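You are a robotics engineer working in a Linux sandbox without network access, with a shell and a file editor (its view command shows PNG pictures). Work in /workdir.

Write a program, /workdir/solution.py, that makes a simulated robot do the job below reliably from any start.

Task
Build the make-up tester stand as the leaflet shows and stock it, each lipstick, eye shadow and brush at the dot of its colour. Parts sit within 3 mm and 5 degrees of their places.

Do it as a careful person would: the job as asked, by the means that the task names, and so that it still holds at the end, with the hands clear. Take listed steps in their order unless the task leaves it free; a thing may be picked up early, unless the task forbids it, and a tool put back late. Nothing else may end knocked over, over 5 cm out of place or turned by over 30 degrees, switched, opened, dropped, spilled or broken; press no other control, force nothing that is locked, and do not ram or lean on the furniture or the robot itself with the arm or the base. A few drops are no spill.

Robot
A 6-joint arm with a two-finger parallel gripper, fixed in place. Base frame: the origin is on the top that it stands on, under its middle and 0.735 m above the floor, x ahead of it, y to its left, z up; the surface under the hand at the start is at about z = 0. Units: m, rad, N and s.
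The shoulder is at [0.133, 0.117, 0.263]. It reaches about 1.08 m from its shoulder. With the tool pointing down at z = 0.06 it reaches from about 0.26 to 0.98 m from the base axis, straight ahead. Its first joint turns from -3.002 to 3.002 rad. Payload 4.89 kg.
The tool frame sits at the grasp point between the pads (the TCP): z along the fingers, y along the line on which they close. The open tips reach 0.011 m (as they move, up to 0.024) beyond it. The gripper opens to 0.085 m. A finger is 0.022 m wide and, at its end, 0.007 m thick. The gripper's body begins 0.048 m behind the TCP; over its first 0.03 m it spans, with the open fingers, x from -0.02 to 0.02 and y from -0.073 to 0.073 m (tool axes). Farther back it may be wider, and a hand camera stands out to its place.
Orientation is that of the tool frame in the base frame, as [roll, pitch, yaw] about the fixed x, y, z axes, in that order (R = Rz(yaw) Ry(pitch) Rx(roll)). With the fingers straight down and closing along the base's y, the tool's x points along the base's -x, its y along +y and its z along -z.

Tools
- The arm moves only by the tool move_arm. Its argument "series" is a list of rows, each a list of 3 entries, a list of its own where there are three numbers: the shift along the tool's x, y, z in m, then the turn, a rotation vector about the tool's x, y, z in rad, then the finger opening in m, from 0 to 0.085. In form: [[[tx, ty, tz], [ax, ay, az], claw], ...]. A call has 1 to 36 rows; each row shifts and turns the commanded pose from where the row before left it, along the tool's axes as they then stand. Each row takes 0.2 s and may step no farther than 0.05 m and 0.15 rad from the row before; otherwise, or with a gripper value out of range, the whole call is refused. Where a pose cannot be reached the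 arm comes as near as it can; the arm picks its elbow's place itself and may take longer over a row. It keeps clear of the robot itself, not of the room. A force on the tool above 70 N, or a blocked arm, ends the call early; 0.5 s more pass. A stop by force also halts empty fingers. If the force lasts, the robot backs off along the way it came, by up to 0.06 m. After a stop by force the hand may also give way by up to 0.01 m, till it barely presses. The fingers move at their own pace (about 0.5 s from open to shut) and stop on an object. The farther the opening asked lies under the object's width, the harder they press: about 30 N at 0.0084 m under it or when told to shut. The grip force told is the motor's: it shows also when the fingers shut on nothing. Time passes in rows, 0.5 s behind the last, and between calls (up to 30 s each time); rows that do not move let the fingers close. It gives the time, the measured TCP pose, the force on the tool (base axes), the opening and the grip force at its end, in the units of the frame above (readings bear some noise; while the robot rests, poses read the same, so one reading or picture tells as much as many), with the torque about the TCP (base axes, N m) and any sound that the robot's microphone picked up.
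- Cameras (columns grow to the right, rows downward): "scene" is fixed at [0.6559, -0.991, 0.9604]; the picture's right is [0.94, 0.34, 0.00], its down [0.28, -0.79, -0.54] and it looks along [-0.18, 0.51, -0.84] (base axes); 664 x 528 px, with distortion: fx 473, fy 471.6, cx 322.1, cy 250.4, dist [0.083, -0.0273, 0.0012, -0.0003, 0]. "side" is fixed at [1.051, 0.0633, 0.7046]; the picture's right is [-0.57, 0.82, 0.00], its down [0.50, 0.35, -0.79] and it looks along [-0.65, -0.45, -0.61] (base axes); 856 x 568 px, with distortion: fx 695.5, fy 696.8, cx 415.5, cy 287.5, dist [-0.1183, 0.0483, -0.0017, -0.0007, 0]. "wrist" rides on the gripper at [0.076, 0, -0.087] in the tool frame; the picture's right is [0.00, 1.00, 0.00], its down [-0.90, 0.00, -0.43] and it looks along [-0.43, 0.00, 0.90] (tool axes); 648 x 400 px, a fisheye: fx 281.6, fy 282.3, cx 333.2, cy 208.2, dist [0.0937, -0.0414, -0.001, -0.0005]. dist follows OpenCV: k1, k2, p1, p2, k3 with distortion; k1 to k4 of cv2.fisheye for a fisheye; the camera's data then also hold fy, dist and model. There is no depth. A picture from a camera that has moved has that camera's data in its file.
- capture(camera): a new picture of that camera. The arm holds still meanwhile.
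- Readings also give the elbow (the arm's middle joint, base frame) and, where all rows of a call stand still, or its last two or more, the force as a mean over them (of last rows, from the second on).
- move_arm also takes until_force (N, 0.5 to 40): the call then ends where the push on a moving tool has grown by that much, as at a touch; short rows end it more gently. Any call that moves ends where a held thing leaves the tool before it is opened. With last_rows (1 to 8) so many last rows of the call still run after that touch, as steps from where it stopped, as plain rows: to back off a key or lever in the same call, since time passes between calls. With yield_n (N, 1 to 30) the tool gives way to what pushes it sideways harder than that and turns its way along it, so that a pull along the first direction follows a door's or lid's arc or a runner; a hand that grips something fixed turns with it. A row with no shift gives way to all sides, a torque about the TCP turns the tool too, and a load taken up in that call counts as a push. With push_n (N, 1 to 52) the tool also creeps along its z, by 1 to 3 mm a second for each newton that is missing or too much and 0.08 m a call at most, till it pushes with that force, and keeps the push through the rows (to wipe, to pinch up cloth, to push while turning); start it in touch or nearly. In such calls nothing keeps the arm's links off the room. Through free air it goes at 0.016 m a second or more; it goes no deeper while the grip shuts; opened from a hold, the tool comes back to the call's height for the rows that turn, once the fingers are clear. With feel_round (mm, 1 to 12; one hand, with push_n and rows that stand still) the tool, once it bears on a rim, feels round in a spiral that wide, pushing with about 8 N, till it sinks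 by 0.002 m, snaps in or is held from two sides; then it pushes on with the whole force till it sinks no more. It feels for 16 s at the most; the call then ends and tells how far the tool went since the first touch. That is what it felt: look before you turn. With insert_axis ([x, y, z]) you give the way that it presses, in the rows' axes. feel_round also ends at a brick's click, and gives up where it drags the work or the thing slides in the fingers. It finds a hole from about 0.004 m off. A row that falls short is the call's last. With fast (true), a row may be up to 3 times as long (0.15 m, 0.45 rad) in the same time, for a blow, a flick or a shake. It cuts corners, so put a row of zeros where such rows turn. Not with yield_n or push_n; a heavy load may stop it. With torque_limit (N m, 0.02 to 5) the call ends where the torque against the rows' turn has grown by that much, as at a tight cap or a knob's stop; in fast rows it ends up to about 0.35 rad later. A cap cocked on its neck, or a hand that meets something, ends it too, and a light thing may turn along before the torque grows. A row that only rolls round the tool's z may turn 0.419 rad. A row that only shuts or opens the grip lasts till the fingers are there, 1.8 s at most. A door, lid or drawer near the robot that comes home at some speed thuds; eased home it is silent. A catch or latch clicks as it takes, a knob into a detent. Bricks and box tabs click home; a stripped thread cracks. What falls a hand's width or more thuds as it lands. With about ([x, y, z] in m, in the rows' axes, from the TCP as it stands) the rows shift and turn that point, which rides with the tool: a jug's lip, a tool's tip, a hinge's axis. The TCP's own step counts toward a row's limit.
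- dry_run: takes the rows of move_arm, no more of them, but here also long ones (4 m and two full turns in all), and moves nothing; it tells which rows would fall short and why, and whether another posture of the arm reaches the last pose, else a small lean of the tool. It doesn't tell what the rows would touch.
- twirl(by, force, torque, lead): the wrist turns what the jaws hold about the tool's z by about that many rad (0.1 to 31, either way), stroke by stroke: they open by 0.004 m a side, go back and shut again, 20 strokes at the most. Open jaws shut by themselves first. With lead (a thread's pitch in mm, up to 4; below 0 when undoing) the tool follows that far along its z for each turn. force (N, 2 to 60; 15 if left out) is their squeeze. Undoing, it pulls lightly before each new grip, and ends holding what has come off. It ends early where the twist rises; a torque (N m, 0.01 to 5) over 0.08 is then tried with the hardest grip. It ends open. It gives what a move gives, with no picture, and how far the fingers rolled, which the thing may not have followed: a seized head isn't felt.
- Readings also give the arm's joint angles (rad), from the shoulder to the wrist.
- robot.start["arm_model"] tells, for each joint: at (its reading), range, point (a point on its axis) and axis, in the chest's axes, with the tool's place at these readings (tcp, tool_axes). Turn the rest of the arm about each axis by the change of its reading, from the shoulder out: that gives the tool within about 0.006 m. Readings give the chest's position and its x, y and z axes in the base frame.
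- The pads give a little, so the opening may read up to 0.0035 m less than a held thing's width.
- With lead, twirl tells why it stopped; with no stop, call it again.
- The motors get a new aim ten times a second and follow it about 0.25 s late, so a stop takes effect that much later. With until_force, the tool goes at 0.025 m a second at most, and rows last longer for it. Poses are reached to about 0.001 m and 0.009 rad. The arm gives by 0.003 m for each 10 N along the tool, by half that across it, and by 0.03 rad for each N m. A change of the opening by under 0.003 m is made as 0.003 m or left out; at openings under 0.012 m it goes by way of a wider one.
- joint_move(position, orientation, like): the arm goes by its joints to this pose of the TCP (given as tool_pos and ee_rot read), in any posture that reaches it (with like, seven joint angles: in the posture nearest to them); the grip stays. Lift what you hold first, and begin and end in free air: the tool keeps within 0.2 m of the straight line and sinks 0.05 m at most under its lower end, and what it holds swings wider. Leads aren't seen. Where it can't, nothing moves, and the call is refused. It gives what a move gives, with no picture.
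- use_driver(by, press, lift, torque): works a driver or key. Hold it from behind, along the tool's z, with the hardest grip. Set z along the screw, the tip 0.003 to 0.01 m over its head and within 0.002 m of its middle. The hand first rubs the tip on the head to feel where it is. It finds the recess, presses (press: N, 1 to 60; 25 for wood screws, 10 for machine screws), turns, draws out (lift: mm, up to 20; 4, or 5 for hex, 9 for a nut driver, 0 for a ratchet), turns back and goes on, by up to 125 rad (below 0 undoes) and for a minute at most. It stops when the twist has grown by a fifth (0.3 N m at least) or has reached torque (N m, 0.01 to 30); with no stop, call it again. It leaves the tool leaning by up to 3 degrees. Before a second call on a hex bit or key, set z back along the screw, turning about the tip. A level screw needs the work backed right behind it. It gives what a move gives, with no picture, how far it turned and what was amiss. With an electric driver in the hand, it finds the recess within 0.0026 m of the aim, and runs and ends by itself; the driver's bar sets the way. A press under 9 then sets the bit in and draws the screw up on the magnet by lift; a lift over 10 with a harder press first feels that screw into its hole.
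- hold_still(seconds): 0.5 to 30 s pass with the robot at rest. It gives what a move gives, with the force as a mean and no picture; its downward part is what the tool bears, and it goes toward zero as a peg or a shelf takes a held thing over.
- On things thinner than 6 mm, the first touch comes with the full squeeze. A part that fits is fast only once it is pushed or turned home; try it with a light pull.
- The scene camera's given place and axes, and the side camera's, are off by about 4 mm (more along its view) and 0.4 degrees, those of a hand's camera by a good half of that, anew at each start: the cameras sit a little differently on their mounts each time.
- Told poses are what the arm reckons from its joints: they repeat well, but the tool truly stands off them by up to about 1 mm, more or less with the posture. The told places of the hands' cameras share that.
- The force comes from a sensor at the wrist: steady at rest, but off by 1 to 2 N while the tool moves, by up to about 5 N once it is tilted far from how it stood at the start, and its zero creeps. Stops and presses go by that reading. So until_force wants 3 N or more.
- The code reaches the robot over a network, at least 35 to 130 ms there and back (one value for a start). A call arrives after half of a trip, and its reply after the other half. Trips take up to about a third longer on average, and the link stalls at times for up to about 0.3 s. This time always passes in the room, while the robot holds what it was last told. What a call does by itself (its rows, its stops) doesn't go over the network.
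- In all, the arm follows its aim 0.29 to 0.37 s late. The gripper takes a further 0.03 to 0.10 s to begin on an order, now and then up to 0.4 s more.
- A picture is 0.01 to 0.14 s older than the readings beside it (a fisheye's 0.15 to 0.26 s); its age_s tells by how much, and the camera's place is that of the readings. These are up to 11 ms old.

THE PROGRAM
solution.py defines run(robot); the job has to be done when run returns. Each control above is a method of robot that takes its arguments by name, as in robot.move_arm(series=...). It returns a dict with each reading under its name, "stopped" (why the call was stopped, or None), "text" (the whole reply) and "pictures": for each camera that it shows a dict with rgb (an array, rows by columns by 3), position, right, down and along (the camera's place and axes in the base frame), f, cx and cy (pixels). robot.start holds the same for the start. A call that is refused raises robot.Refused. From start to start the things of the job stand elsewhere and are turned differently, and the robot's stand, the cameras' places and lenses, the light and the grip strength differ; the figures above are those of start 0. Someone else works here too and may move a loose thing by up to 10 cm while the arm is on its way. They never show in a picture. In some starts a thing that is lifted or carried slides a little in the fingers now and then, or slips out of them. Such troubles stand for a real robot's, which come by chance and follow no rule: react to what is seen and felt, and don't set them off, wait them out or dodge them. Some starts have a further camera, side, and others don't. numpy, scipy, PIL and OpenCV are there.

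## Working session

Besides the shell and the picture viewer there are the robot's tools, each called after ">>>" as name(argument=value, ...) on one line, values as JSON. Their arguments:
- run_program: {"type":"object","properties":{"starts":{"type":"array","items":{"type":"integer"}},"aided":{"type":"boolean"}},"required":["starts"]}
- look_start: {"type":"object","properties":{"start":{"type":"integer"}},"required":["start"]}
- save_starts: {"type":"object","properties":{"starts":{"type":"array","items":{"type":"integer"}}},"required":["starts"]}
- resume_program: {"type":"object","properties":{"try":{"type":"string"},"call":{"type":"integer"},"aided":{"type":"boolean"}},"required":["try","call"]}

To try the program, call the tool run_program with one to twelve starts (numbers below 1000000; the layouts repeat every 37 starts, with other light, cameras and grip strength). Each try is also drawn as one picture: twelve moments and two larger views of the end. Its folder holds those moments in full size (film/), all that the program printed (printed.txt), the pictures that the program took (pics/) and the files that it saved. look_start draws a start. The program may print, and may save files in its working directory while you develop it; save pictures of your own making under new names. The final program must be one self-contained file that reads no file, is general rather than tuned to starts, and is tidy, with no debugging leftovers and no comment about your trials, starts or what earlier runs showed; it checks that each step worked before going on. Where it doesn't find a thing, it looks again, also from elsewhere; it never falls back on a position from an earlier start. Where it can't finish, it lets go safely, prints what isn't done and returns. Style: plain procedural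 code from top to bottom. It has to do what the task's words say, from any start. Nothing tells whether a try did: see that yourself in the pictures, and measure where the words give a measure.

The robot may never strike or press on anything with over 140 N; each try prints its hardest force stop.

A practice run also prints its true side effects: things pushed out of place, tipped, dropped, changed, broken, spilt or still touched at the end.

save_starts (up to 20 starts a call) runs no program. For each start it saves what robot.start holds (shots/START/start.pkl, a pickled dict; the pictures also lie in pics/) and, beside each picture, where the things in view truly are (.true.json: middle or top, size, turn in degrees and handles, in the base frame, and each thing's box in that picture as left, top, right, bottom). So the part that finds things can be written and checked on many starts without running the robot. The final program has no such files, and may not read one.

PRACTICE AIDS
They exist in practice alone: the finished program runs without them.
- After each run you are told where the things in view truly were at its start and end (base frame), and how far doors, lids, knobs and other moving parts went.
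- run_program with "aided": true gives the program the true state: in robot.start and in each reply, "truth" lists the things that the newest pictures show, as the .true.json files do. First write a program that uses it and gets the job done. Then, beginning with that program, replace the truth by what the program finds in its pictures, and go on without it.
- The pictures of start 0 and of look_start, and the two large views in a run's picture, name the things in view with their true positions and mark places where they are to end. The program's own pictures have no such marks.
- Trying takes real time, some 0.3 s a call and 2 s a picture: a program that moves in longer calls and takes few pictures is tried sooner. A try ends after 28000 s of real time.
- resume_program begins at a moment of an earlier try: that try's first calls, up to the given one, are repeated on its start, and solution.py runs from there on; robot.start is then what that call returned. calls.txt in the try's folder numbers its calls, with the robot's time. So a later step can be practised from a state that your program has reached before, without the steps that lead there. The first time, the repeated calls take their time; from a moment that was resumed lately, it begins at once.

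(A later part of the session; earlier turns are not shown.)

```bash
cd /workdir; cat src/y_start.py src/z_run.py src/k_leaflet.py; cat dev/fake.py; cat dev/ps.py
```

```text
# ------------------------------------------------------------------ the job

def start_job(robot):
    job = SimpleNamespace(robot=robot, gap=OPEN, mount=np.eye(4), load=None, hold=None,
                          leaflet=make_leaflet(), base=make_base(), parts=make_parts(),
                          table=None, leaflet_home=None, vacated=[])
    job.riser, job.posts = job.parts[0], [part for part in job.parts if part.kind == "post"]
    job.things = [job.leaflet, job.base] + job.parts
    note_reading(job, robot.start)
    job.camera = inverse(job.hand) @ make_view(robot.start["pictures"]["wrist"]).told
    return job


def prepare(job):
    """Find the large things, make room for the arm, measure the camera and find the parts."""
    find_from_afar(job, job.leaflet)
    job.table = upright(*job.leaflet.pose[:2, 3], 0, yaw_of(job.leaflet.pose))
    find_from_afar(job, job.base)
    if in_shoulders_way(job, job.leaflet.pose):
        job.leaflet_home = job.leaflet.pose
        slide_leaflet(job, place_aside)
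        note("leaflet", job.leaflet_home[:3, 3], job.leaflet.pose[:3, 3])
    calibrate(job)
    survey(job, job.parts)


def order_cost(job, parts):
    """How awkward the grips are if some parts are put in in this order."""
    poses, total = [part.pose for part in parts], 0
    for part in [part for part in parts if part.pose is not None]:
        plan = plan_carry(job, part, seat_of(job, part), depth_of(part))
        total += 100 if plan is None else plan.cost ** 2
        part.pose = seat_of(job, part)
    for part, pose in zip(parts, poses):
        part.pose = pose
    return total


def best_order(job, parts):
    """The order of the parts of one step in which they are least in each other's way."""
    return min(permutations(parts), key=lambda order: order_cost(job, order)) if 1 < len(parts) < 4 else parts


def build(job):
    """Do the leaflet's steps in their order, then look over the whole stand and mend what is amiss."""
    for _ in range(3):
        for _, step in groupby(job.parts, lambda part: part.kind):
            parts = list(step)
            for _ in range(2):
                for part in best_order(job, [part for part in parts if not part.done]):
                    note("=====", part.name)
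                    put_in(job, part)
            if not all(part.done for part in parts):
                raise RuntimeError("a step of the leaflet could not be finished")
        note("===== inspection")
        views = views_of(job, carried(job.base.pose, Z * 0.05), 0.33, 3)
        measure_hosts(job, views, job.riser)
        uppermost = [part for part in job.parts if part.kind not in ("riser", "post", "mirror")]
        if all([sits(job, views, part) or check_seat(job, part, views) for part in uppermost]):
            return


def tidy_up(job):
    """Set down what is still in the hand, return the leaflet and lift the hand clear."""
    if job.load is not None:
        set_down(job, job.load.last, job.reading["finger_gap"] + 0.012)
    if job.leaflet_home is not None:
        slide_leaflet(job, place_back)
    clear = raised(job.hand, max(0, 0.22 - lowest(job, job.hand)))
    if clear is not None:
        travel(job, clear)


def run(robot):
    job = start_job(robot)
    for steps in ((prepare, build), (tidy_up,)):
        try:
            for step in steps:
                step(job)
        except Exception as trouble:
            note("TRACE", __import__("traceback").format_exc())
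            print("Stopped:", trouble)
    left = [part.name for part in job.parts if not part.done]
    unseen = [part.name for part in job.parts if part.done and not part.seen]
    print("Not done: " + ", ".join(left) if left else "The stand is built and stocked.")
    if unseen:
        print("Felt to be home, but not seen there: " + ", ".join(unseen))


# ------------------------------------------------------------------ the leaflet

def in_shoulders_way(job, pose, margin=0.025):
    sweep = arm_blocks([(swing, 0, 1, 1, 1, 0) for swing in np.arange(-2.4, 1.1, 0.1)])[:, :2]
    return clearance(sweep, placed(pose, job.leaflet.shape.blocks)).min() < margin


def look_at_leaflet(job):
    """Measure the leaflet with the hand camera; returns the views."""
    leaflet = job.leaflet
    for _ in range(3):
        views, last, leaflet.pose = views_of(job, carried(leaflet.pose, (0.1, 0, 0.12)), 0.4), leaflet.pose, None
        find_things(job, views, [leaflet], middle_of(leaflet, last), 0.3)
        if leaflet.pose is not None:
            return views
        find_from_afar(job, leaflet)
    return []


def slide_leaflet(job, choose_target):
    """Take the leaflet by its upper edge and move it, just off the table, to the pose that a function picks."""
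    leaflet = job.leaflet
    for _ in range(4):
        views = look_at_leaflet(job)
        target = choose_target(job, views)
        if target is None or apart(target, leaflet.pose)[0] < 0.012:
            return
        plan = plan_carry(job, leaflet, target, 0)
        if plan is None:
            return
        grip, goal = leaflet.pose @ plan.tool, target @ plan.tool
        away, opening = stand_off(leaflet, leaflet.pose, grip), 0.03
        job.gap = opening
        if not travel(job, backed(grip, away)):
            leaflet.failed_grips.append(plan.grip)
            continue
        if not move(job, [grip], until_force=5):
            move(job, gap=0, rest=4)
            note("leaflet gap", job.reading["finger_gap"], job.reading["wrist_force"])
            if job.reading["finger_gap"] > 0.0004:
                goal = shifted(job.hand, goal[:3, 3] - grip[:3, 3])
                move(job, [shifted(job.hand, Z * 0.006), shifted(goal, Z * 0.006)], step=0.012)
                note("carried", job.reading["stopped"], job.reading["wrist_force"], job.reading["finger_gap"])
                move(job, [shifted(job.hand, -Z * 0.006)], step=0.003, until_force=4)
                leaflet.pose = job.hand @ inverse(plan.tool)
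        move(job, gap=opening, rest=3)
        move(job, [backed(job.hand, away)], step=0.02)


def place_aside(job, views):
    """The nearest free pose along the table at which the leaflet is out of the shoulder's sweep."""
    leaflet, pose = job.leaflet, job.leaflet.pose
    if not in_shoulders_way(job, pose, 0.018):
        return None
    along = pose[:3, 0] * np.sign(pose[:3, 0] @ (pose[:3, 3] - SHOULDER))
    back = unit(pose[:3, 1] * (1, 1, 0))
    small = [part for part in job.parts if part.kind in ("lipstick", "shadow") and part.pose is None]
    find_things(job, views[:1], small, pose[:3, 3] + 0.3 * along, 0.15)
    world, choices = np.vstack([ROBOT_STAND, blocks_of(standing(job, [leaflet]))]), []
    for slant in (0.45, 0.8, 1.2, 0.2):
        way = [shifted(pose, (along + slant * back) * d) for d in np.arange(0.02, 0.26, 0.01)]
        last = next((i for i, station in enumerate(way) if not in_shoulders_way(job, station)), len(way) - 1)
        free = clearance(placed(way[:last + 1], leaflet.shape.blocks), world, 0.025)
        choices.append((4 * min(free.min(), 0.008) + free[-1], way[last]))
    for part in small:
        part.pose = None
    return max(choices, key=lambda choice: choice[0])[1]


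def place_back(job, _):
    """The free pose that is nearest to where the leaflet stood."""
    back = unit(job.leaflet_home[:3, 1] * (1, 1, 0))
    choices = [shifted(job.leaflet_home, back * d) for d in (0.012, 0.02, 0.03, 0.04)]
    free = clearance(placed(choices, job.leaflet.shape.blocks), blocks_of(standing(job, [job.leaflet])), 0.005)
    return choices[free.argmax()]
# kinematic stand-in for smoke tests: wrist pictures are warped from the scene picture onto the table plane
from dbg import *
import time
class Fake:
    class Refused(Exception): pass
    def __init__(s,n,L):
        s.L=L; s.start=start(n); s.H=L['hand_pose'](s.start); s.t=0; s.gap=0.085
        s.cam=L['inverse'](s.H)@L['make_view'](s.start['pictures']['wrist']).told; s.scene=L['make_view'](s.start['pictures']['scene'])
    def move_arm(s,series,**k):
        from scipy.spatial.transform import Rotation as R
        assert 1<=len(series)<=36
        for a,b,g in series:
            assert np.linalg.norm(a)<=0.05 and np.linalg.norm(b)<=0.15
            s.H=s.H@s.L['pose_of'](a,s.L['turn'](b)); s.t+=0.2; s.gap=max(g,0.002)
        return dict(t=s.t,tool_pos=s.H[:3,3].tolist(),ee_rot=R.from_matrix(s.H[:3,:3]).as_euler('xyz').tolist(),stopped=None,finger_gap=s.gap,wrist_force=[0,0,0],text='')
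    def capture(s,camera):
        p=dict(s.start['pictures'][camera])
        if camera=='wrist':
            C=s.H@s.cam; p.update(position=C[:3,3],right=C[:3,0],down=C[:3,1],along=C[:3,2]); v=s.L['make_view'](p)
            h,w=v.image.shape[:2]; px=np.stack(np.meshgrid(np.arange(w),np.arange(h)),-1).reshape(-1,2)
            r=s.L['rays'](v,px); P=C[:3,3]+r*((0.02-C[2,3])/np.minimum(r[:,2:],-1e-3))
            p['rgb']=s.L['sample'](s.scene.image,s.L['project'](s.scene,P)).reshape(h,w,3)
        return {'pictures':{camera:p}}
if __name__=='__main__':
    os.chdir('/tmp'); L={'__name__':'x'}; exec(compile(open('/workdir/solution.py').read(),'/workdir/solution.py','exec'),L)
    os.chdir('/tmp'); t0=time.time(); L['run'](Fake(int(sys.argv[1]),L)); print('cpu',time.time()-t0)
# offline planning check on all layouts with true poses
from why import *
import multiprocessing as mp
def setup(s,seed=0):
    rng=np.random.default_rng(s*100+seed); job=start_job(Fake(s,L)); T=truth(s); c=lambda t:np.array(t.get('middle') or t.get('centre'))
    yaw=lambda t:np.radians(t.get('yaw',t.get('turn',0)))
    f=f'/tmp/leaf{s}.pkl'
    if not os.path.exists(f): find_from_afar(job,job.leaflet); pickle.dump(job.leaflet.pose,open(f,'wb'))
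    job.leaflet.pose=pickle.load(open(f,'rb'))
    job.table=upright(*job.leaflet.pose[:2,3],0,yaw_of(job.leaflet.pose))
    b=T['tester stand base']; settle(job,job.base,upright(*c(b)[:2],0,yaw(b)))
    B=np.array([c(T[n+' brush']) for n in('eye','bronzer','blush')]); u=unit((B[2]-B[0])*(1,1,0)); ry=np.arctan2(u[1],u[0]); fr=upright(*B[1,:2],.004,ry)
    for t in job.parts:
        n={'riser':'lipstick riser'}.get(t.name,t.name)
        if n in T:
            m=c(T[n]); p=upright(*m[:2],max(0,m[2]-t.points[:,2].max()/2),yaw(T[n]) if t.period else 0)
            if t.kind=='lipstick' and m[2]<.02: p=upright(m[0]-.035,m[1],0,0)@t.rests[1]
        else: p=fr@upright(*np.array({'left post':(-105,0),'right post':(-155,0),'mirror':(-49.5,58),'header':(-54,-63)}[n])*MM,0)
        if seed: p=shifted(p,rng.normal(0,.001,3)*(1,1,.5))
        if seed and t.kind=='mirror': p=p@pose_of(axes=turn(X*rng.uniform(-.03,.03)))
        settle(job,t,p)
    J=float(os.environ.get('JIT',0))
    for _ in range(50 if J else 0):
        # the robot stands elsewhere relative to the table
        M=upright(*rng.normal(0,J,2),0,rng.normal(0,J*2.5))
        if clearance(placed([M],np.vstack([blocks_of(job.things[1:]),placed(fr,[block((-190,90),(-135,100),(0,60))])])),ROBOT_STAND)[0]>.004 and clearance(placed([M],blocks_of([job.leaflet])),ROBOT_STAND)[0]>-.004:
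            for t in job.things: t.last=None; settle(job,t,M@t.pose)
            job.table=M@job.table; break
    if in_shoulders_way(job,job.leaflet.pose):
        p=place_aside(job,[])
        if p is not None:
            pl=plan_carry(job,job.leaflet,p,0); job.gap=.03
            if pl is None: print(s,'NO leaflet plan')
            elif route(job,job.hand,backed(job.leaflet.pose@pl.tool,.06)) is None: print(s,'no leaflet way')
            job.leaflet.pose=p
    return job
def step(job,t):
    plan=plan_carry(job,t,seat_of(job,t),depth_of(t))
    if plan is None: return 'NOPLAN'
    start=backed(t.pose@plan.tool,stand_off(t,np.eye(4),plan.tool)); job.gap=max(plan.opening,.05); msg=''
    if side_view(job,start,middle_of(t)) is None: msg+='noside '
    job.gap=plan.opening
    if not travel(job,start): return 'NOWAY-take'
    g=t.pose@plan.tool; move(job,[g,shifted(g,Z*GRIPS[t.kind][3]*MM)],gap=plan.width-.009); job.load,job.hold=t,inverse(plan.tool)
    seat=seat_of(job,t)@plan.spin
    L['holds']=lambda job:True
    if not carry_over(job,seat,depth_of(t)): job.load=None; return 'NOWAY-put'
    if height_over(job,seat)<depth_of(t)+.03: msg+='low '
    move(job,[held_over(job,seat,0)]); t.done=True; let_go(job,plan.release)
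    if side_view(job,job.hand,middle_of(t)) is None: msg+='noside2 '
    return msg+(f'{plan.cost:.1f}' if plan.cost>2 else '')
def one(s):
    t0=time.time(); L['snapshot']=lambda job:True; job=setup(s,int(os.environ.get('SEED',0))); out=[]
    def P():
        for k in dict.fromkeys(t.kind for t in job.parts):
            g=[t for t in job.parts if t.kind==k]
            yield from best_order(job,g) if k in os.environ.get('KINDS',k) else g
    for t in P():
        if t.kind not in os.environ.get('KINDS',t.kind): r='skip'
        else:
            r=step(job,t)
            if r: out.append(t.name+':'+r)
        if not t.done: t.done=True; settle(job,t,seat_of(job,t)); job.hand=job.robot.H=hand_pose(job.robot.start)
    return s,round(time.time()-t0),out
if __name__=='__main__':
    for s,t,o in mp.Pool(2).imap(one,[int(a) for a in sys.argv[1:]] or range(37)):
        if o: print(s,f'{t}s',*o,flush=True)
```

```bash
cd /workdir; cat src/a_head.py src/e_arm.py; ls shots | tr '\n' ' '
```

```text
"""Build the make-up tester stand and stock it.

The steps follow the leaflet: riser, lipsticks, eye shadows, posts, mirror, header, brushes.
Every part is found in the hand camera's pictures, looked at again just before it is gripped,
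measured in the fingers, felt into its seat and then looked at once more.

Lengths are in metres, except in the tables of shapes, which are in millimetres.
A pose is a 4 x 4 matrix in the robot's base frame. A part's origin is the middle of its foot.
"""
from itertools import groupby, islice, permutations, product
from types import SimpleNamespace

import cv2
import numpy as np
from scipy.ndimage import maximum_filter1d
from scipy.optimize import least_squares, linear_sum_assignment
from scipy.spatial.transform import Rotation

MM = 0.001
X, Y, Z = np.eye(3)


# ------------------------------------------------------------------ geometry

def turn(vector):
    return cv2.Rodrigues(np.array(vector, float))[0]


def turn_of(matrix):
    return Rotation.from_matrix(matrix).as_rotvec()


def pose_of(position=(0, 0, 0), axes=np.eye(3)):
    pose = np.eye(4)
    pose[:3, :3] = axes
    pose[:3, 3] = position
    return pose


def upright(x, y, z, yaw=0.0):
    return pose_of((x, y, z), turn(Z * yaw))


def shifted(pose, shift):
    return pose_of(pose[:3, 3] + shift, pose[:3, :3])


def inverse(pose):
    return pose_of(-pose[:3, 3] @ pose[:3, :3], pose[:3, :3].T)


def carried(pose, points):
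    return np.asarray(points) @ pose[:3, :3].T + pose[:3, 3]


def yaw_of(pose):
    return np.arctan2(pose[1, 0], pose[0, 0])


def is_upright(pose):
    return pose[2, 2] > 0.95


def length(vectors):
    return np.linalg.norm(vectors, axis=-1)


def unit(vectors):
    return vectors / np.maximum(length(vectors), 1e-12)[..., None]


def wrapped(angle, period=2 * np.pi):
    return (angle + period / 2) % period - period / 2


def angle_between(a, b):
    return np.arccos(np.clip(unit(a) @ unit(b), -1, 1))


def circle(count):
    """Unit vectors all round the z axis."""
    angles = (np.arange(count) + 0.5) * 2 * np.pi / count
    return np.stack([np.cos(angles), np.sin(angles), 0 * angles], 1)


# ------------------------------------------------------------------ the arm

SHOULDER = np.array([0.06, 0.0, 0.263])
UPPER_ARM, FOREARM, SIDE_STEP, WRIST_STEP, HAND_LENGTH = 0.425, 0.392, 0.134, 0.1, 0.242
JOINT_LOW = np.array([-2.95, -1.63, 0.18, -1.13, 0.25, -3.03])
JOINT_HIGH = np.array([2.95, 1.93, 2.8, 4.74, 2.9, 3.03])
JOINT_SPARE = np.array([0.1, 0.1, 0.04, 0.1, 0.1, 0.17])
OPEN, SQUEEZE = 0.085, 0.009
DOWN = np.diag([-1.0, 1, -1])


def joints_at(pose):
    """The six joint angles that put the tool at a pose with the elbow up, or None if it is out of reach."""
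    wrist = pose[:3, 3] - HAND_LENGTH * pose[:3, 2] - SHOULDER
    span = np.hypot(wrist[0], wrist[1])
    if span < SIDE_STEP + 0.04:
        return None
    swing = np.arctan2(wrist[1], wrist[0]) - np.arcsin(SIDE_STEP / span)
    local = turn(-Z * swing)
    (ax, _, az), (wx, _, wz), (ahead, _, up) = local @ pose[:3, 0], local @ pose[:3, 2], local @ wrist
    pitch, lean = np.arctan2(-wx, -wz), np.arcsin(np.clip(local[1] @ pose[:3, 2], -1, 1))
    ahead, up = ahead - WRIST_STEP * np.cos(pitch), up + WRIST_STEP * np.sin(pitch)
    bend = (ahead ** 2 + up ** 2 - UPPER_ARM ** 2 - FOREARM ** 2) / (2 * UPPER_ARM * FOREARM)
    if abs(bend) > 1:
        return None
    elbow = np.arccos(bend)
    lift = np.arctan2(ahead, up) - np.arctan2(FOREARM * np.sin(elbow), UPPER_ARM + FOREARM * bend)
    zero = np.array([-np.cos(pitch), 0, np.sin(pitch)])
    roll = np.arctan2(local @ pose[:3, 0] @ np.cross(local @ pose[:3, 2], zero), ax * zero[0] + az * zero[2])
    joints = np.array([swing, lift, elbow, lift + elbow - pitch, np.pi / 2 - lean, roll])
    return joints if (joints > JOINT_LOW).all() and (joints < JOINT_HIGH).all() else None


def within_easy_reach(pose):
    joints = joints_at(pose)
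    return joints is not None and (np.minimum(joints - JOINT_LOW - 0.08, JOINT_HIGH - joints) > JOINT_SPARE).all()


def arm_at(joints):
    """The poses of upper arm, forearm, wrist and tool at these joint angles."""
    swing, lift, elbow, flex, lean, roll = joints
    upper = pose_of(SHOULDER, turn(Z * swing) @ turn(Y * lift))
    fore = upper @ pose_of(Z * UPPER_ARM, turn(Y * elbow))
    wrist = fore @ pose_of(Z * FOREARM + Y * SIDE_STEP, turn(-Y * flex))
    axes = turn(X * (np.pi / 2 - lean)) @ DOWN @ turn(Z * roll)
    return upper, fore, wrist, wrist @ pose_of(X * WRIST_STEP + HAND_LENGTH * axes[:, 2], axes)


def hand_pose(reading):
    return pose_of(reading["tool_pos"], Rotation.from_euler("xyz", reading["ee_rot"]).as_matrix())


def between(a, b, share):
    spin = turn(share * turn_of(b[:3, :3] @ a[:3, :3].T))
    return pose_of(a[:3, 3] + share * (b[:3, 3] - a[:3, 3]), spin @ a[:3, :3])


def apart(a, b):
    """Distance and angle between two poses."""
    return length(a[:3, 3] - b[:3, 3]), length(turn_of(a[:3, :3].T @ b[:3, :3]))


def line(a, b, step):
    """The poses after a on the straight way to b."""
    distance, angle = apart(a, b)
    count = max(1, int(np.ceil(distance / step)), int(np.ceil(angle / 0.13)))
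    return [between(a, b, (i + 1) / count) for i in range(count)]


def note_reading(job, reading):
    job.reading, job.hand = reading, hand_pose(reading)


def move(job, poses=(), gap=None, step=0.04, rest=2, **options):
    """Lead the tool from where it is in straight lines through some poses; returns why it stopped early, or None."""
    job.gap = job.gap if gap is None else float(np.clip(gap, 0, OPEN))
    stations = [job.hand]
    for pose in poses:
        stations += line(stations[-1], pose, step) if max(apart(stations[-1], pose)) > 2e-4 else []
    stations += stations[-1:] * rest
    steps = [inverse(a) @ b for a, b in zip(stations, stations[1:])]
    rows = [[np.round(s[:3, 3], 7).tolist(), np.round(turn_of(s[:3, :3]), 7).tolist(), job.gap] for s in steps]
    for first in range(0, len(rows), 36):
        note_reading(job, job.robot.move_arm(series=rows[first:first + 36], **options))
        if job.reading["stopped"]:
            break
    return job.reading["stopped"]


def holds(job):
    """Whether something keeps the fingers apart."""
    return job.reading["finger_gap"] > job.gap + 0.0015 and "left the tool" not in (job.reading["stopped"] or "")


def load_blocks(job):
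    return NOTHING if job.load is None else placed(job.hold, job.load.shape.blocks)


def snapshot(job):
    """A picture of the hand camera. Its place is reckoned from the tool's, so that both have the same error."""
    picture = job.robot.capture(camera="wrist")["pictures"]["wrist"]
    hand, load = placed(job.hand, hand_blocks(job.reading["finger_gap"])[:-3]), placed(job.hand, load_blocks(job))
    return make_view({**picture, "position": carried(job.hand, job.camera[:3, 3])}, job.mount, hand, load)
0 1 10 11 12 13 14 15 16 17 18 19 2 20 21 22 23 24 25 26 27 28 29 3 30 31 32 33 34 35 36 4 5 6 7 8 85 9 
```

>>> save_starts(starts=[301,302,305,306,307,309,311,313,314,315,316,317,320,323,324,325,326,329,330,332])

```text
shots/301: start.pkl, pics/000_scene.true.json, pics/000_wrist.true.json, pics/000_side.true.json
shots/302: start.pkl, pics/000_scene.true.json, pics/000_wrist.true.json, pics/000_side.true.json
shots/305: start.pkl, pics/000_scene.true.json, pics/000_wrist.true.json, pics/000_side.true.json
shots/306: start.pkl, pics/000_scene.true.json, pics/000_wrist.true.json, pics/000_side.true.json
shots/307: start.pkl, pics/000_scene.true.json, pics/000_wrist.true.json, pics/000_side.true.json
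shots/309: start.pkl, pics/000_scene.true.json, pics/000_wrist.true.json, pics/000_side.true.json
shots/311: start.pkl, pics/000_scene.true.json, pics/000_wrist.true.json, pics/000_side.true.json
shots/313: start.pkl, pics/000_scene.true.json, pics/000_wrist.true.json, pics/000_side.true.json
shots/314: start.pkl, pics/000_scene.true.json, pics/000_wrist.true.json, pics/000_side.true.json
shots/315: start.pkl, pics/000_scene.true.json, pics/000_wrist.true.json, pics/000_side.true.json
shots/316: start.pkl, pics/000_scene.true.json, pics/000_wrist.true.json, pics/000_side.true.json
shots/317: start.pkl, pics/000_scene.true.json, pics/000_wrist.true.json, pics/000_side.true.json
shots/320: start.pkl, pics/000_scene.true.json, pics/000_wrist.true.json, pics/000_side.true.json
shots/323: start.pkl, pics/000_scene.true.json, pics/000_wrist.true.json, pics/000_side.true.json
shots/324: start.pkl, pics/000_scene.true.json, pics/000_wrist.true.json, pics/000_side.true.json
shots/325: start.pkl, pics/000_scene.true.json, pics/000_wrist.true.json, pics/000_side.true.json
shots/326: start.pkl, pics/000_scene.true.json, pics/000_wrist.true.json, pics/000_side.true.json
shots/329: start.pkl, pics/000_scene.true.json, pics/000_wrist.true.json, pics/000_side.true.json
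shots/330: start.pkl, pics/000_scene.true.json, pics/000_wrist.true.json, pics/000_side.true.json
shots/332: start.pkl, pics/000_scene.true.json, pics/000_wrist.true.json, pics/000_side.true.json
```

>>> save_starts(starts=[338,339,342,343,344,346,348,350,351,352,353,354,357,360,361,362,363,366,367,369])

```text
shots/338: start.pkl, pics/000_scene.true.json, pics/000_wrist.true.json, pics/000_side.true.json
shots/339: start.pkl, pics/000_scene.true.json, pics/000_wrist.true.json, pics/000_side.true.json
shots/342: start.pkl, pics/000_scene.true.json, pics/000_wrist.true.json, pics/000_side.true.json
shots/343: start.pkl, pics/000_scene.true.json, pics/000_wrist.true.json, pics/000_side.true.json
shots/344: start.pkl, pics/000_scene.true.json, pics/000_wrist.true.json, pics/000_side.true.json
shots/346: start.pkl, pics/000_scene.true.json, pics/000_wrist.true.json, pics/000_side.true.json
start 348: the simulator could not run this start; take another
shots/350: start.pkl, pics/000_scene.true.json, pics/000_wrist.true.json, pics/000_side.true.json
shots/351: start.pkl, pics/000_scene.true.json, pics/000_wrist.true.json, pics/000_side.true.json
shots/352: start.pkl, pics/000_scene.true.json, pics/000_wrist.true.json, pics/000_side.true.json
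shots/353: start.pkl, pics/000_scene.true.json, pics/000_wrist.true.json, pics/000_side.true.json
shots/354: start.pkl, pics/000_scene.true.json, pics/000_wrist.true.json, pics/000_side.true.json
shots/357: start.pkl, pics/000_scene.true.json, pics/000_wrist.true.json, pics/000_side.true.json
shots/360: start.pkl, pics/000_scene.true.json, pics/000_wrist.true.json, pics/000_side.true.json
shots/361: start.pkl, pics/000_scene.true.json, pics/000_wrist.true.json, pics/000_side.true.json
shots/362: start.pkl, pics/000_scene.true.json, pics/000_wrist.true.json, pics/000_side.true.json
shots/363: start.pkl, pics/000_scene.true.json, pics/000_wrist.true.json, pics/000_side.true.json
shots/366: start.pkl, pics/000_scene.true.json, pics/000_wrist.true.json, pics/000_side.true.json
shots/367: start.pkl, pics/000_scene.true.json, pics/000_wrist.true.json, pics/000_side.true.json
shots/369: start.pkl, pics/000_scene.true.json, pics/000_wrist.true.json, pics/000_side.true.json
```

>>> save_starts(starts=[375,376,379,380,381,383,385,387,388,389,390,391,394,397,398,399,400,403,404,406])

```text
shots/375: start.pkl, pics/000_scene.true.json, pics/000_wrist.true.json, pics/000_side.true.json
shots/376: start.pkl, pics/000_scene.true.json, pics/000_wrist.true.json, pics/000_side.true.json
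shots/379: start.pkl, pics/000_scene.true.json, pics/000_wrist.true.json, pics/000_side.true.json
shots/380: start.pkl, pics/000_scene.true.json, pics/000_wrist.true.json, pics/000_side.true.json
shots/381: start.pkl, pics/000_scene.true.json, pics/000_wrist.true.json, pics/000_side.true.json
shots/383: start.pkl, pics/000_scene.true.json, pics/000_wrist.true.json, pics/000_side.true.json
start 385: the simulator could not run this start; take another
shots/387: start.pkl, pics/000_scene.true.json, pics/000_wrist.true.json, pics/000_side.true.json
shots/388: start.pkl, pics/000_scene.true.json, pics/000_wrist.true.json, pics/000_side.true.json
shots/389: start.pkl, pics/000_scene.true.json, pics/000_wrist.true.json, pics/000_side.true.json
shots/390: start.pkl, pics/000_scene.true.json, pics/000_wrist.true.json, pics/000_side.true.json
shots/391: start.pkl, pics/000_scene.true.json, pics/000_wrist.true.json, pics/000_side.true.json
shots/394: start.pkl, pics/000_scene.true.json, pics/000_wrist.true.json, pics/000_side.true.json
shots/397: start.pkl, pics/000_scene.true.json, pics/000_wrist.true.json, pics/000_side.true.json
shots/398: start.pkl, pics/000_scene.true.json, pics/000_wrist.true.json, pics/000_side.true.json
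shots/399: start.pkl, pics/000_scene.true.json, pics/000_wrist.true.json, pics/000_side.true.json
shots/400: start.pkl, pics/000_scene.true.json, pics/000_wrist.true.json, pics/000_side.true.json
shots/403: start.pkl, pics/000_scene.true.json, pics/000_wrist.true.json, pics/000_side.true.json
shots/404: start.pkl, pics/000_scene.true.json, pics/000_wrist.true.json, pics/000_side.true.json
shots/406: start.pkl, pics/000_scene.true.json, pics/000_wrist.true.json, pics/000_side.true.json
```

```bash
cd /workdir; cat src/h_look.py; cat dev/why.py dev/dbg.py
```

```text
# ------------------------------------------------------------------ knowing where things are

def middle_of(thing, pose=None):
    return carried(thing.pose if pose is None else pose, thing.points.mean(0))


def screens_for(job, thing):
    """What may hide a thing's edges."""
    return obstacles(job, [thing] + thing.members)[1:]


def along_row(job, pose):
    """A post's pose turned along the row of holders that it shares with the brushes; None if it is not in that row."""
    ways = np.array([(part.pose - pose)[:3, 3] * (1, 1, 0) for part in loose_parts(job, pose[:3, 3], 0.23)
                     if part.kind == "brush" and is_upright(part.pose)])
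    if len(ways) < 2 or not is_upright(pose):
        return None
    way = unit(ways[length(ways).argmax()])
    if length(np.cross(ways, way)).max() > 0.004:
        return None
    return upright(*pose[:3, 3], yaw_of(pose) + wrapped(np.arctan2(way[1], way[0]) - yaw_of(pose), np.pi))


def end_error(views, header, pose, screens):
    """How far the header lies from a pose along its length, by where its red ends in the pictures."""
    way, middle, shifts = pose[:3, 0], middle_of(header, pose), np.arange(-220, 221) * MM / 2
    half_height, votes = middle[2] - bottom_of(placed(pose, header.shape.blocks)), -0.1 * np.abs(shifts)
    patch = np.array([way * x + np.cross(Z, way) * y for x in (-0.0015, 0, 0.0015) for y in (-0.005, 0, 0.005)])
    for view, out in product(views, (way, -way)):
        red, green, _ = np.moveaxis(view.image / 255, -1, 0)
        redness = np.clip((red - green) * green - np.median((red - green) * green), 0, 0.3)
        ends = middle + out * header.points[:, 0].max() + np.outer(shifts, way)
        ends += np.outer(np.sign((ends - view.pose[:3, 3]) @ out), Z * half_height)
        inside, outside = (sample(redness, project(view, ends[:, None] + patch + out * d)).mean(1)
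                           for d in (-0.002, 0.002))
        step = (inside - outside) * (outside < 0.5 * inside)
        peaks = step * (step > 0.02) * (step == maximum_filter1d(step, 25)) * in_sight(view, ends, screens)
        votes += np.convolve(peaks, np.hanning(15), "same")
    return shifts[votes.argmax()]


def best_lengthwise(views, bar, fit, freedom, screens):
    """A level bar's fit, or a better one along its length: where the header ends, or the riser's holes repeat."""
    if bar.kind == "header":
        errors, needed = [end_error(views, bar, fit.pose, screens)], 0.9 * fit.count
    else:
        errors, needed = np.arange(-3, 4) * (RISER_HOLES[1] - RISER_HOLES[0]) * MM, 1.03 * fit.count
    others = [fit_shape(views, bar.shape, fit.pose @ pose_of(X * error), freedom, (2, 2), screens)
              for error in errors if abs(error) > 0.002]
    return max([other for other in others if other.count > needed], key=lambda other: other.count, default=fit)


def measure(job, views, thing, guess):
    """Fit a thing at rest to the pictures, near a rough guess."""
    screens, pivot = screens_for(job, thing), thing.points.mean(0)
    lever = np.ptp(carried(guess, thing.points), axis=0)[:2].max() / 2 * (thing.period > 0 or not is_upright(guess))
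    if thing.kind == "post" and along_row(job, guess) is not None:
        guess, lever = along_row(job, guess), 0
    yaws = np.arange(-5, 5) * np.pi / 10 if thing.kind == "post" and 0 < lever < 0.02 else [0]
    slides = (0, -0.012, 0.012) if thing.kind == "riser" and lever > 0.05 else [0]
    starts = [nudged(guess, np.r_[guess[:3, 0] * slide, 0, 0, yaw], np.eye(3), pivot)
              for yaw, slide in product(yaws, slides)]
    guess = max((best_nearby(views, thing.shape, start, screens, pivot, lever) for start in starts),
                key=lambda option: option[0])[1]
    lean = 0.04 if thing.lost else 0.015 if thing.kind in HOLDERS or not is_upright(guess) else 0.003
    rise, lean = (0.005, 0.012) if thing.seat is None else (0.003, lean) if len(views) > 1 else (2e-5, 2e-4)
    freedom = [0.008, 0.008, rise, lean, lean, 0.08 if lever else 1e-4]
    fit = fit_shape(views, thing.shape, guess, freedom, (4, 3, 2, 2), screens, pivot=pivot)
    return best_lengthwise(views, thing, fit, freedom, screens) if thing.kind in BARS and lever > 0.05 else fit


def overlaps(job, thing, pose):
    others = blocks_of([] if thing.members else standing(job, [thing]))
    return clearance(placed([pose], thing.shape.blocks), others)[0] < -0.005


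def settle(job, thing, pose):
    """Note where a thing is. The base takes along what is built on it; a tall part off the base has a holder."""
    if thing.period == np.pi and thing.last is not None and pose[:3, 0] @ thing.last[:3, 0] < -0.7:
        pose = pose @ upright(0, 0, 0, np.pi) if pose[:3, 2] @ thing.last[:3, 2] > 0.7 else pose
    if thing is job.base:
        pose = upright(*pose[:2, 3], 0, yaw_of(pose))
        for part in [part for part in job.parts if part.done]:
            part.pose = pose @ inverse(thing.last) @ part.pose
    if thing.kind in HOLDERS and is_upright(pose) and not (thing.done or thing.lost):
        thing.holder = placed(pose, HOLDERS[thing.kind])
    thing.pose = thing.last = pose


def guesses(job, views, thing, middle, radius, fallen):
    """The poses near a place at which the pictures may show a thing, with their scores."""
    if not thing.looks:
        return plate_candidates(views, thing, middle, radius) if len(views) > 1 and not fallen else []
    screens = screens_for(job, thing)
    if thing.lost:
        rests, decks = thing.rests * (not fallen), blocks_of([job.base])
    else:
        rests, decks = thing.rests[1:] if fallen else thing.rests[:1], NOTHING
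    return [guess for rest in rests for guise in guises(thing, rest)
            for guess in candidates(views, guise, rest, middle, radius, screens, decks)]


def twins(a, b):
    """Whether two things differ in their colours at most."""
    return a is b or a.kind == b.kind != "brush"


def sort_by_colour(things):
    """Deal out the places of the lipsticks, and those of the eye shadows, so that the colours agree best in all."""
    for kind in ("lipstick", "shadow"):
        group = [thing for thing in things if thing.kind == kind]
        found = [(thing.pose, thing.shades) for thing in group if thing.pose is not None]
        if found:
            costs = [[np.nansum(((shades - tones([look.colour for look in painted(thing)])) * (1, 1, 0.4)) ** 2)
                      for thing in group] for _, shades in found]
            note("costs", kind, np.array(costs))
            for thing in group:
                thing.pose = None
            for i, j in zip(*linear_sum_assignment(costs)):
                group[j].pose, group[j].shades = found[i]
                group[j].last = group[j].pose


def is_sunken(thing, pose):
    return thing.seat is not None and bottom_of(placed(pose, thing.shape.blocks)) < -0.0035


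def is_convincing(thing, fit, proof):
    """Whether edges and colours show a thing well enough. That a part lies fallen takes more, unless it was lost."""
    if thing.seat is None:
        return fit.support > 0.25 and fit.share > 0.34 and proof > 0.4 * (0.7 - fit.share)
    share = 0.44 if is_upright(fit.pose) else 0.5 if thing.lost else 0.62
    colours = 0.08 if thing.lost and fit.share > 0.75 and not is_upright(fit.pose) else 0.25
    return fit.support > 0.25 and fit.share > share and proof > colours and not is_sunken(thing, fit.pose)


def find_things(job, views, things, middle, radius):
    """Look for some things near a place, first upright and then fallen; those that are found get their poses."""
    missing = [thing for thing in things if thing.pose is None]
    for fallen in (False, True) if views else ():
        sightings = []
        for thing in [thing for thing in missing if thing.pose is None]:
            screens = screens_for(job, thing)
            for score, guess in guesses(job, views, thing, middle, radius, fallen):
                if score > 0.12 and not overlaps(job, thing, guess):
                    fit = measure(job, views, thing, guess)
                    proof = colour_proof(views, thing, fit.pose, screens)
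                    note("sight", thing.name, middle_of(thing, fit.pose), fit.pose[2, 2], score, proof, fit.share, fit.support)
                    if is_convincing(thing, fit, proof):
                        sightings.append((fit.support * fit.share * proof, thing, fit.pose))
        for _, seen, pose in sorted(sightings, key=lambda sighting: -sighting[0]):
            thing = next((t for t in [seen] + missing if t.pose is None and twins(t, seen)), None)
            if thing is not None and not overlaps(job, thing, pose):
                settle(job, thing, pose)
                shown = tones_shown(views, thing, pose, screens_for(job, thing))
                thing.shades = np.array([np.median(t, 0) if len(t) else np.full(3, np.nan) for t in shown])
    sort_by_colour(missing)


def find_again(job, views, thing, radius):
    """Look for a thing near where it was; if it is not found, it keeps its former pose."""
    former, thing.pose = thing.pose, None
    find_things(job, views, [thing], middle_of(thing, former), radius)
    thing.pose = former if thing.pose is None else thing.pose


def confirm(job, views, thing):
    """Measure a thing where it should be; says whether the pictures show it there."""
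    fit = measure(job, views, thing, thing.pose)
    proof = colour_proof(views, thing, fit.pose, screens_for(job, thing))
    note("confirm", thing.name, (fit.pose - thing.pose)[:3, 3] * 1000, proof, fit.share, fit.support)
    if fit.share + 0.25 * proof < 0.45 or fit.support < 0.08 or proof < 0.05 or is_sunken(thing, fit.pose):
        return False
    settle(job, thing, fit.pose)
    return True


def find_right_side(job, bar):
    """Look at a bar from its sides, and turn its pose about its length until its holes are where they show."""
    views, centre, ground = [], bar.shape.blocks[0, :3], bottom_of(blocks_of([bar]))
    for normal in [way for way in np.vstack([bar.pose[:3, 1:3].T, -bar.pose[:3, 1:3].T]) if way[2] > -0.5]:
        view = view_from_above(job, middle_of(bar), 0.24, side=normal + 0.8 * Z)
        views += [view] * (view is not None)
    poses = [nudged(bar.pose, np.r_[0, 0, 0, bar.pose[:3, 0] * i * np.pi / 2], np.eye(3), centre) for i in range(4)]
    fits = [measure(job, views, bar, shifted(pose, Z * (ground - bottom_of(placed(pose, bar.shape.blocks)))))
            for pose in poses]
    note("side", *[np.r_[f.pose[2, :3], f.count, f.share] for f in fits])
    settle(job, bar, max(fits, key=lambda fit: fit.count * fit.share).pose)


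def loose_parts(job, place, radius):
    return [part for part in standing(job, [job.base, job.leaflet])
            if not part.done and length((middle_of(part) - place)[:2]) < radius]


def look_over(job, place):
    """Look afresh at all the parts that stand round a place, and for those that are missing."""
    views = views_of(job, place, 0.34, 3)
    doubted = [part for part in loose_parts(job, place, 0.22) if not confirm(job, views, part)]
    for part in doubted:
        part.pose = None
    find_things(job, views, job.parts, place, 0.24)
    for part in doubted:
        part.pose = part.last if part.pose is None else part.pose


def check_neighbours(job, views, part):
    """Look for those loose parts near a part that no longer show where they were."""
    for other in [other for other in loose_parts(job, middle_of(part), 0.2) if other is not part]:
        if colour_proof(views, other, other.pose, screens_for(job, other)) < 0.15:
            if measure(job, views, other, other.pose).share < 0.45:
                find_again(job, views, other, 0.13)
                note("neighbour", other.name, other.pose[:3, 3])


def fixed_views(job):
    """A picture from each fixed camera that this start has."""
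    names = [name for name in job.robot.start["pictures"] if name != "wrist"]
    return [make_view(job.robot.capture(camera=name)["pictures"][name]) for name in names]


def hints(job, parts):
    """Where the fixed cameras may show some parts: rows of a part, a place and a weight."""
    joints, rows = np.delete(job.reading["joint angles"], 2), []
    arm = np.vstack([arm_blocks([joints])[0], placed(job.hand, hand_blocks(job.gap))])
    for view, part in product(fixed_views(job), [part for part in parts if part.looks]):
        screens = np.vstack([arm, screens_for(job, part)])
        for rest in part.rests[:2]:
            for score, pose in candidates([view], part, rest, (0.4, 0), 0.95, screens, count=2):
                place = middle_of(part, pose)
                weight = score * np.exp(-(length(place - job.base.pose[:3, 3]) / 0.7) ** 4)
                rows += [(part, place * (1, 1, 0), weight)] * bool(weight > 0.15 and not overlaps(job, part, pose))
    return rows


def find_from_afar(job, thing):
    """Find a large thing with the fixed cameras; failing that, again with the hand elsewhere and with its camera."""
    for swing in (None, 0, 0.5, -0.9, -0.5):
        high = None if swing is None else raised(job.hand, max(0, 0.4 - job.hand[2, 3]))
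        if high is not None and not move(job, [high]) and swing:
            travel(job, pose_of(SHOULDER, turn(Z * swing)) @ shifted(high, -SHOULDER))
        for view in fixed_views(job) + ([] if swing is None else [snapshot(job)]):
            find_things(job, [view], [thing], (0.4, 0), 0.95)
            if thing.pose is not None:
                return
    raise RuntimeError(f"the {thing.name} was not found")


def calibrate(job):
    """Measure how the hand camera sits on its mount, from views of the base with the hand turned both ways."""
    base, matches, heading = job.base, [], None
    stations = [(0, -0.05, 0.30), (0, 0.05, 0.21), (np.pi, 0.05, 0.21), (np.pi, -0.05, 0.30)]
    for _ in range(12):
        spin, along, distance = stations[len(matches)]
        if not matches:
            swing = np.arctan2(base.pose[1, 3], base.pose[0, 3])
            heading = swing + np.pi / 2
        view = view_from_above(job, carried(base.pose, X * along), distance, heading=heading + spin)
        last, base.pose = base.pose, None
        find_things(job, [view] * (view is not None), [base], last[:3, 3], 0.2)
        if base.pose is None:
            find_from_afar(job, base)
            matches = []
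        elif matches and apart(last, base.pose)[0] > 0.02:
            matches = []
        else:
            seen = measure(job, [view], base, base.pose).pose
            matches.append(match_edges(view, base.shape, seen, NOTHING, 2))
        if len(matches) == len(stations):
            break
    else:
        raise RuntimeError("the hand camera could not be measured")

    def errors(x):
        for match in matches:
            match.view.pose = match.view.told @ pose_of(x[:3], turn(x[3:6]))
        pose = upright(x[6], x[7], 0, x[8])
        misses = [edge_errors(match, pose) * np.sqrt(match.weights) for match in matches]
        return np.concatenate(misses + [x[:3] / 0.006, x[3:6] / 0.012])

    rough = least_squares(errors, np.r_[np.zeros(6), base.pose[:2, 3], yaw_of(base.pose)], x_scale=0.001).x
    x = least_squares(errors, rough, loss="cauchy", f_scale=0.4, x_scale=0.001).x
    job.mount = pose_of(x[:3], turn(x[3:6]))
    settle(job, base, upright(x[6], x[7], 0, x[8]))
    note("mount", x[:3] * 1000, np.degrees(x[3:6]), np.median(np.abs(errors(x))), np.percentile(np.abs(errors(x)), 90))


def is_in_working_area(job, place):
    x, y, _ = carried(inverse(job.table), place)
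    return abs(x) < 0.6 and -0.45 < y < 0.14 and length(place[:2]) > 0.2


def likeliest_place(rows, visited):
    """The middle of the weightiest cluster of hints that have not been visited, or None."""
    rows = [row for row in rows if row[0].pose is None and all(length(row[1] - place) > 0.13 for place in visited)]
    if not rows:
        return None
    places, weights = np.array([row[1] for row in rows]), np.array([row[2] for row in rows]) ** 3
    near = length(places[:, None] - places) < 0.2
    cluster = near[(near @ weights).argmax()]
    return weights[cluster] @ places[cluster] / weights[cluster].sum()


def survey(job, parts):
    """Find some parts with the hand camera: where the fixed cameras hint at them, and then all over the table."""
    grid = carried(job.table, [(x, y, 0) for x in np.linspace(-0.45, 0.45, 5) for y in (-0.28, -0.05)])
    for patience in (4, 14):
        missing, visited, middle = [part for part in parts if part.pose is None], [], job.base.pose[:3, 3]
        rows = hints(job, missing) if missing else []
        rows += [(part, middle_of(part, part.last) * (1, 1, 0), 2) for part in missing if part.last is not None]
        rows += [(part, place, 0.01 / (0.2 + length(place - middle))) for part in missing for place in grid]
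        rows = [row for row in rows if is_in_working_area(job, row[1])]
        while len(visited) < patience and likeliest_place(rows, visited) is not None:
            visited.append(likeliest_place(rows, visited))
            note("visit", visited[-1])
            look_over(job, visited[-1])
        for part in parts:
            part.lost |= part.pose is None
    sort_by_colour(parts)
from data import *
def why(job,pose,gap,but=(),load=NOTHING):
    j=joints_at(pose)
    if j is None: return 'unreach'
    hands=placed([pose],np.vstack([hand_blocks(gap),load])); arms=arm_blocks([j]); ends=np.concatenate([hands,arms[:,5:]],1)
    d={'easy':-1 if not within_easy_reach(pose) else 1,'self':clearance(ends,arms[:,:2],.04)[0]-.01,'col':clearance(ends,ROBOT_COLUMN)[0]}
    for n,b in [('table',TABLE[None]),('stand',ROBOT_STAND)]+[(t.name,blocks_of([t])) for t in standing(job,but)]+[('H'+t.name,t.holder) for t in job.parts if len(t.holder)]:
        d['h-'+n]=clearance(hands,b)[0]; d['a-'+n]=clearance(arms,b,.04)[0]-.01
    return {k:round(v*1000,1) for k,v in d.items() if v<float(os.environ.get("LIM",.003))}
def state(run,name,i=-1):
    job,D,V=load(run); e=D['log'][i]
    for t in job.things: t.pose=e['poses'][t.name]; t.last=t.pose; t.done=t.name in e['done'] and t.name!=name
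    for t in job.parts: t.holder=e['holders'][t.name]
    job.hand=e['hand']; t=[x for x in job.things if x.name==name][0]
    if t.pose is None: t.pose=[x['poses'][name] for x in D['log'] if x['poses'][name] is not None][-1]
    return job,t
if __name__=='__main__':
    job,t=state(sys.argv[1],sys.argv[2],int(sys.argv[3])); seen=set()
    for cost,tool,w in grips(t):
        tilt=round(np.degrees(np.arctan2(tool[0,2],-tool[2,2])))
        if tilt in seen or not 0<=tilt<=45: continue
        seen.add(tilt)
        for nm,p in(('take',t.pose),('put',seat_of(job,t))): print(tilt,nm,[why(job,p@l@tool,w+.006,[t]) for l in likenesses(t)])
import json, glob, os, sys, pickle
import numpy as np, cv2
sys.path.insert(0,'/workdir/dev')
from mont import mont
from tr import truth, start
def lib(*parts):
    src=''.join(open(f).read() for f in sorted(glob.glob('/workdir/src/*.py')) if not parts or os.path.basename(f)[0] in parts)
    g={'__name__':'lib'}; exec(compile(src,'/workdir/dev/_lib.py','exec'),g); open('/workdir/dev/_lib.py','w').write(src); return g
def draw(L,view,items,scale=2,crop=None,hand=False,screens=np.empty((0,16))):
    im=cv2.resize(np.clip(view.image[...,::-1],0,255).astype(np.uint8),None,fx=scale,fy=scale,interpolation=cv2.INTER_CUBIC)
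    allp=[]
    for shape,pose in items:
        m=L['match_edges'](view,shape,pose,screens,2); e=L['edge_errors'](m,pose)
        px=L['project'](view,L['carried'](pose,m.places)); allp.append(px)
        for p,ee,w in zip(px,e,m.weights):
            cv2.circle(im,tuple(np.round(((p+.5)*scale-.5)*8).astype(int)),8,(0,255,0) if abs(ee)<0.8 and w>0.3 else (0,0,255),-1,cv2.LINE_AA,3)
    if hand:
        pts=L['block_points'](view.hand,0.003)
        for p in L['project'](view,pts):
            if p[0]>0: im[min(max(int(p[1]*scale),0),im.shape[0]-1),min(int(p[0]*scale),im.shape[1]-1)]=(255,255,0)
    if crop:
        P=np.vstack(allp); c=(P.min(0)+P.max(0))/2 if len(P) else view.middle
        w,h=crop; x=int(np.clip(c[0]*scale-w/2,0,im.shape[1]-w)); y=int(np.clip(c[1]*scale-h/2,0,im.shape[0]-h)); im=im[y:y+h,x:x+w]
    return im
def pics(run):
    return sorted(glob.glob(f'/workdir/runs/{run}/pics/*_wrist.png'))[1:]
def picture(f):
    p=json.load(open(f[:-4]+'.json')); p['rgb']=cv2.imread(f)[...,::-1].copy(); return p
```

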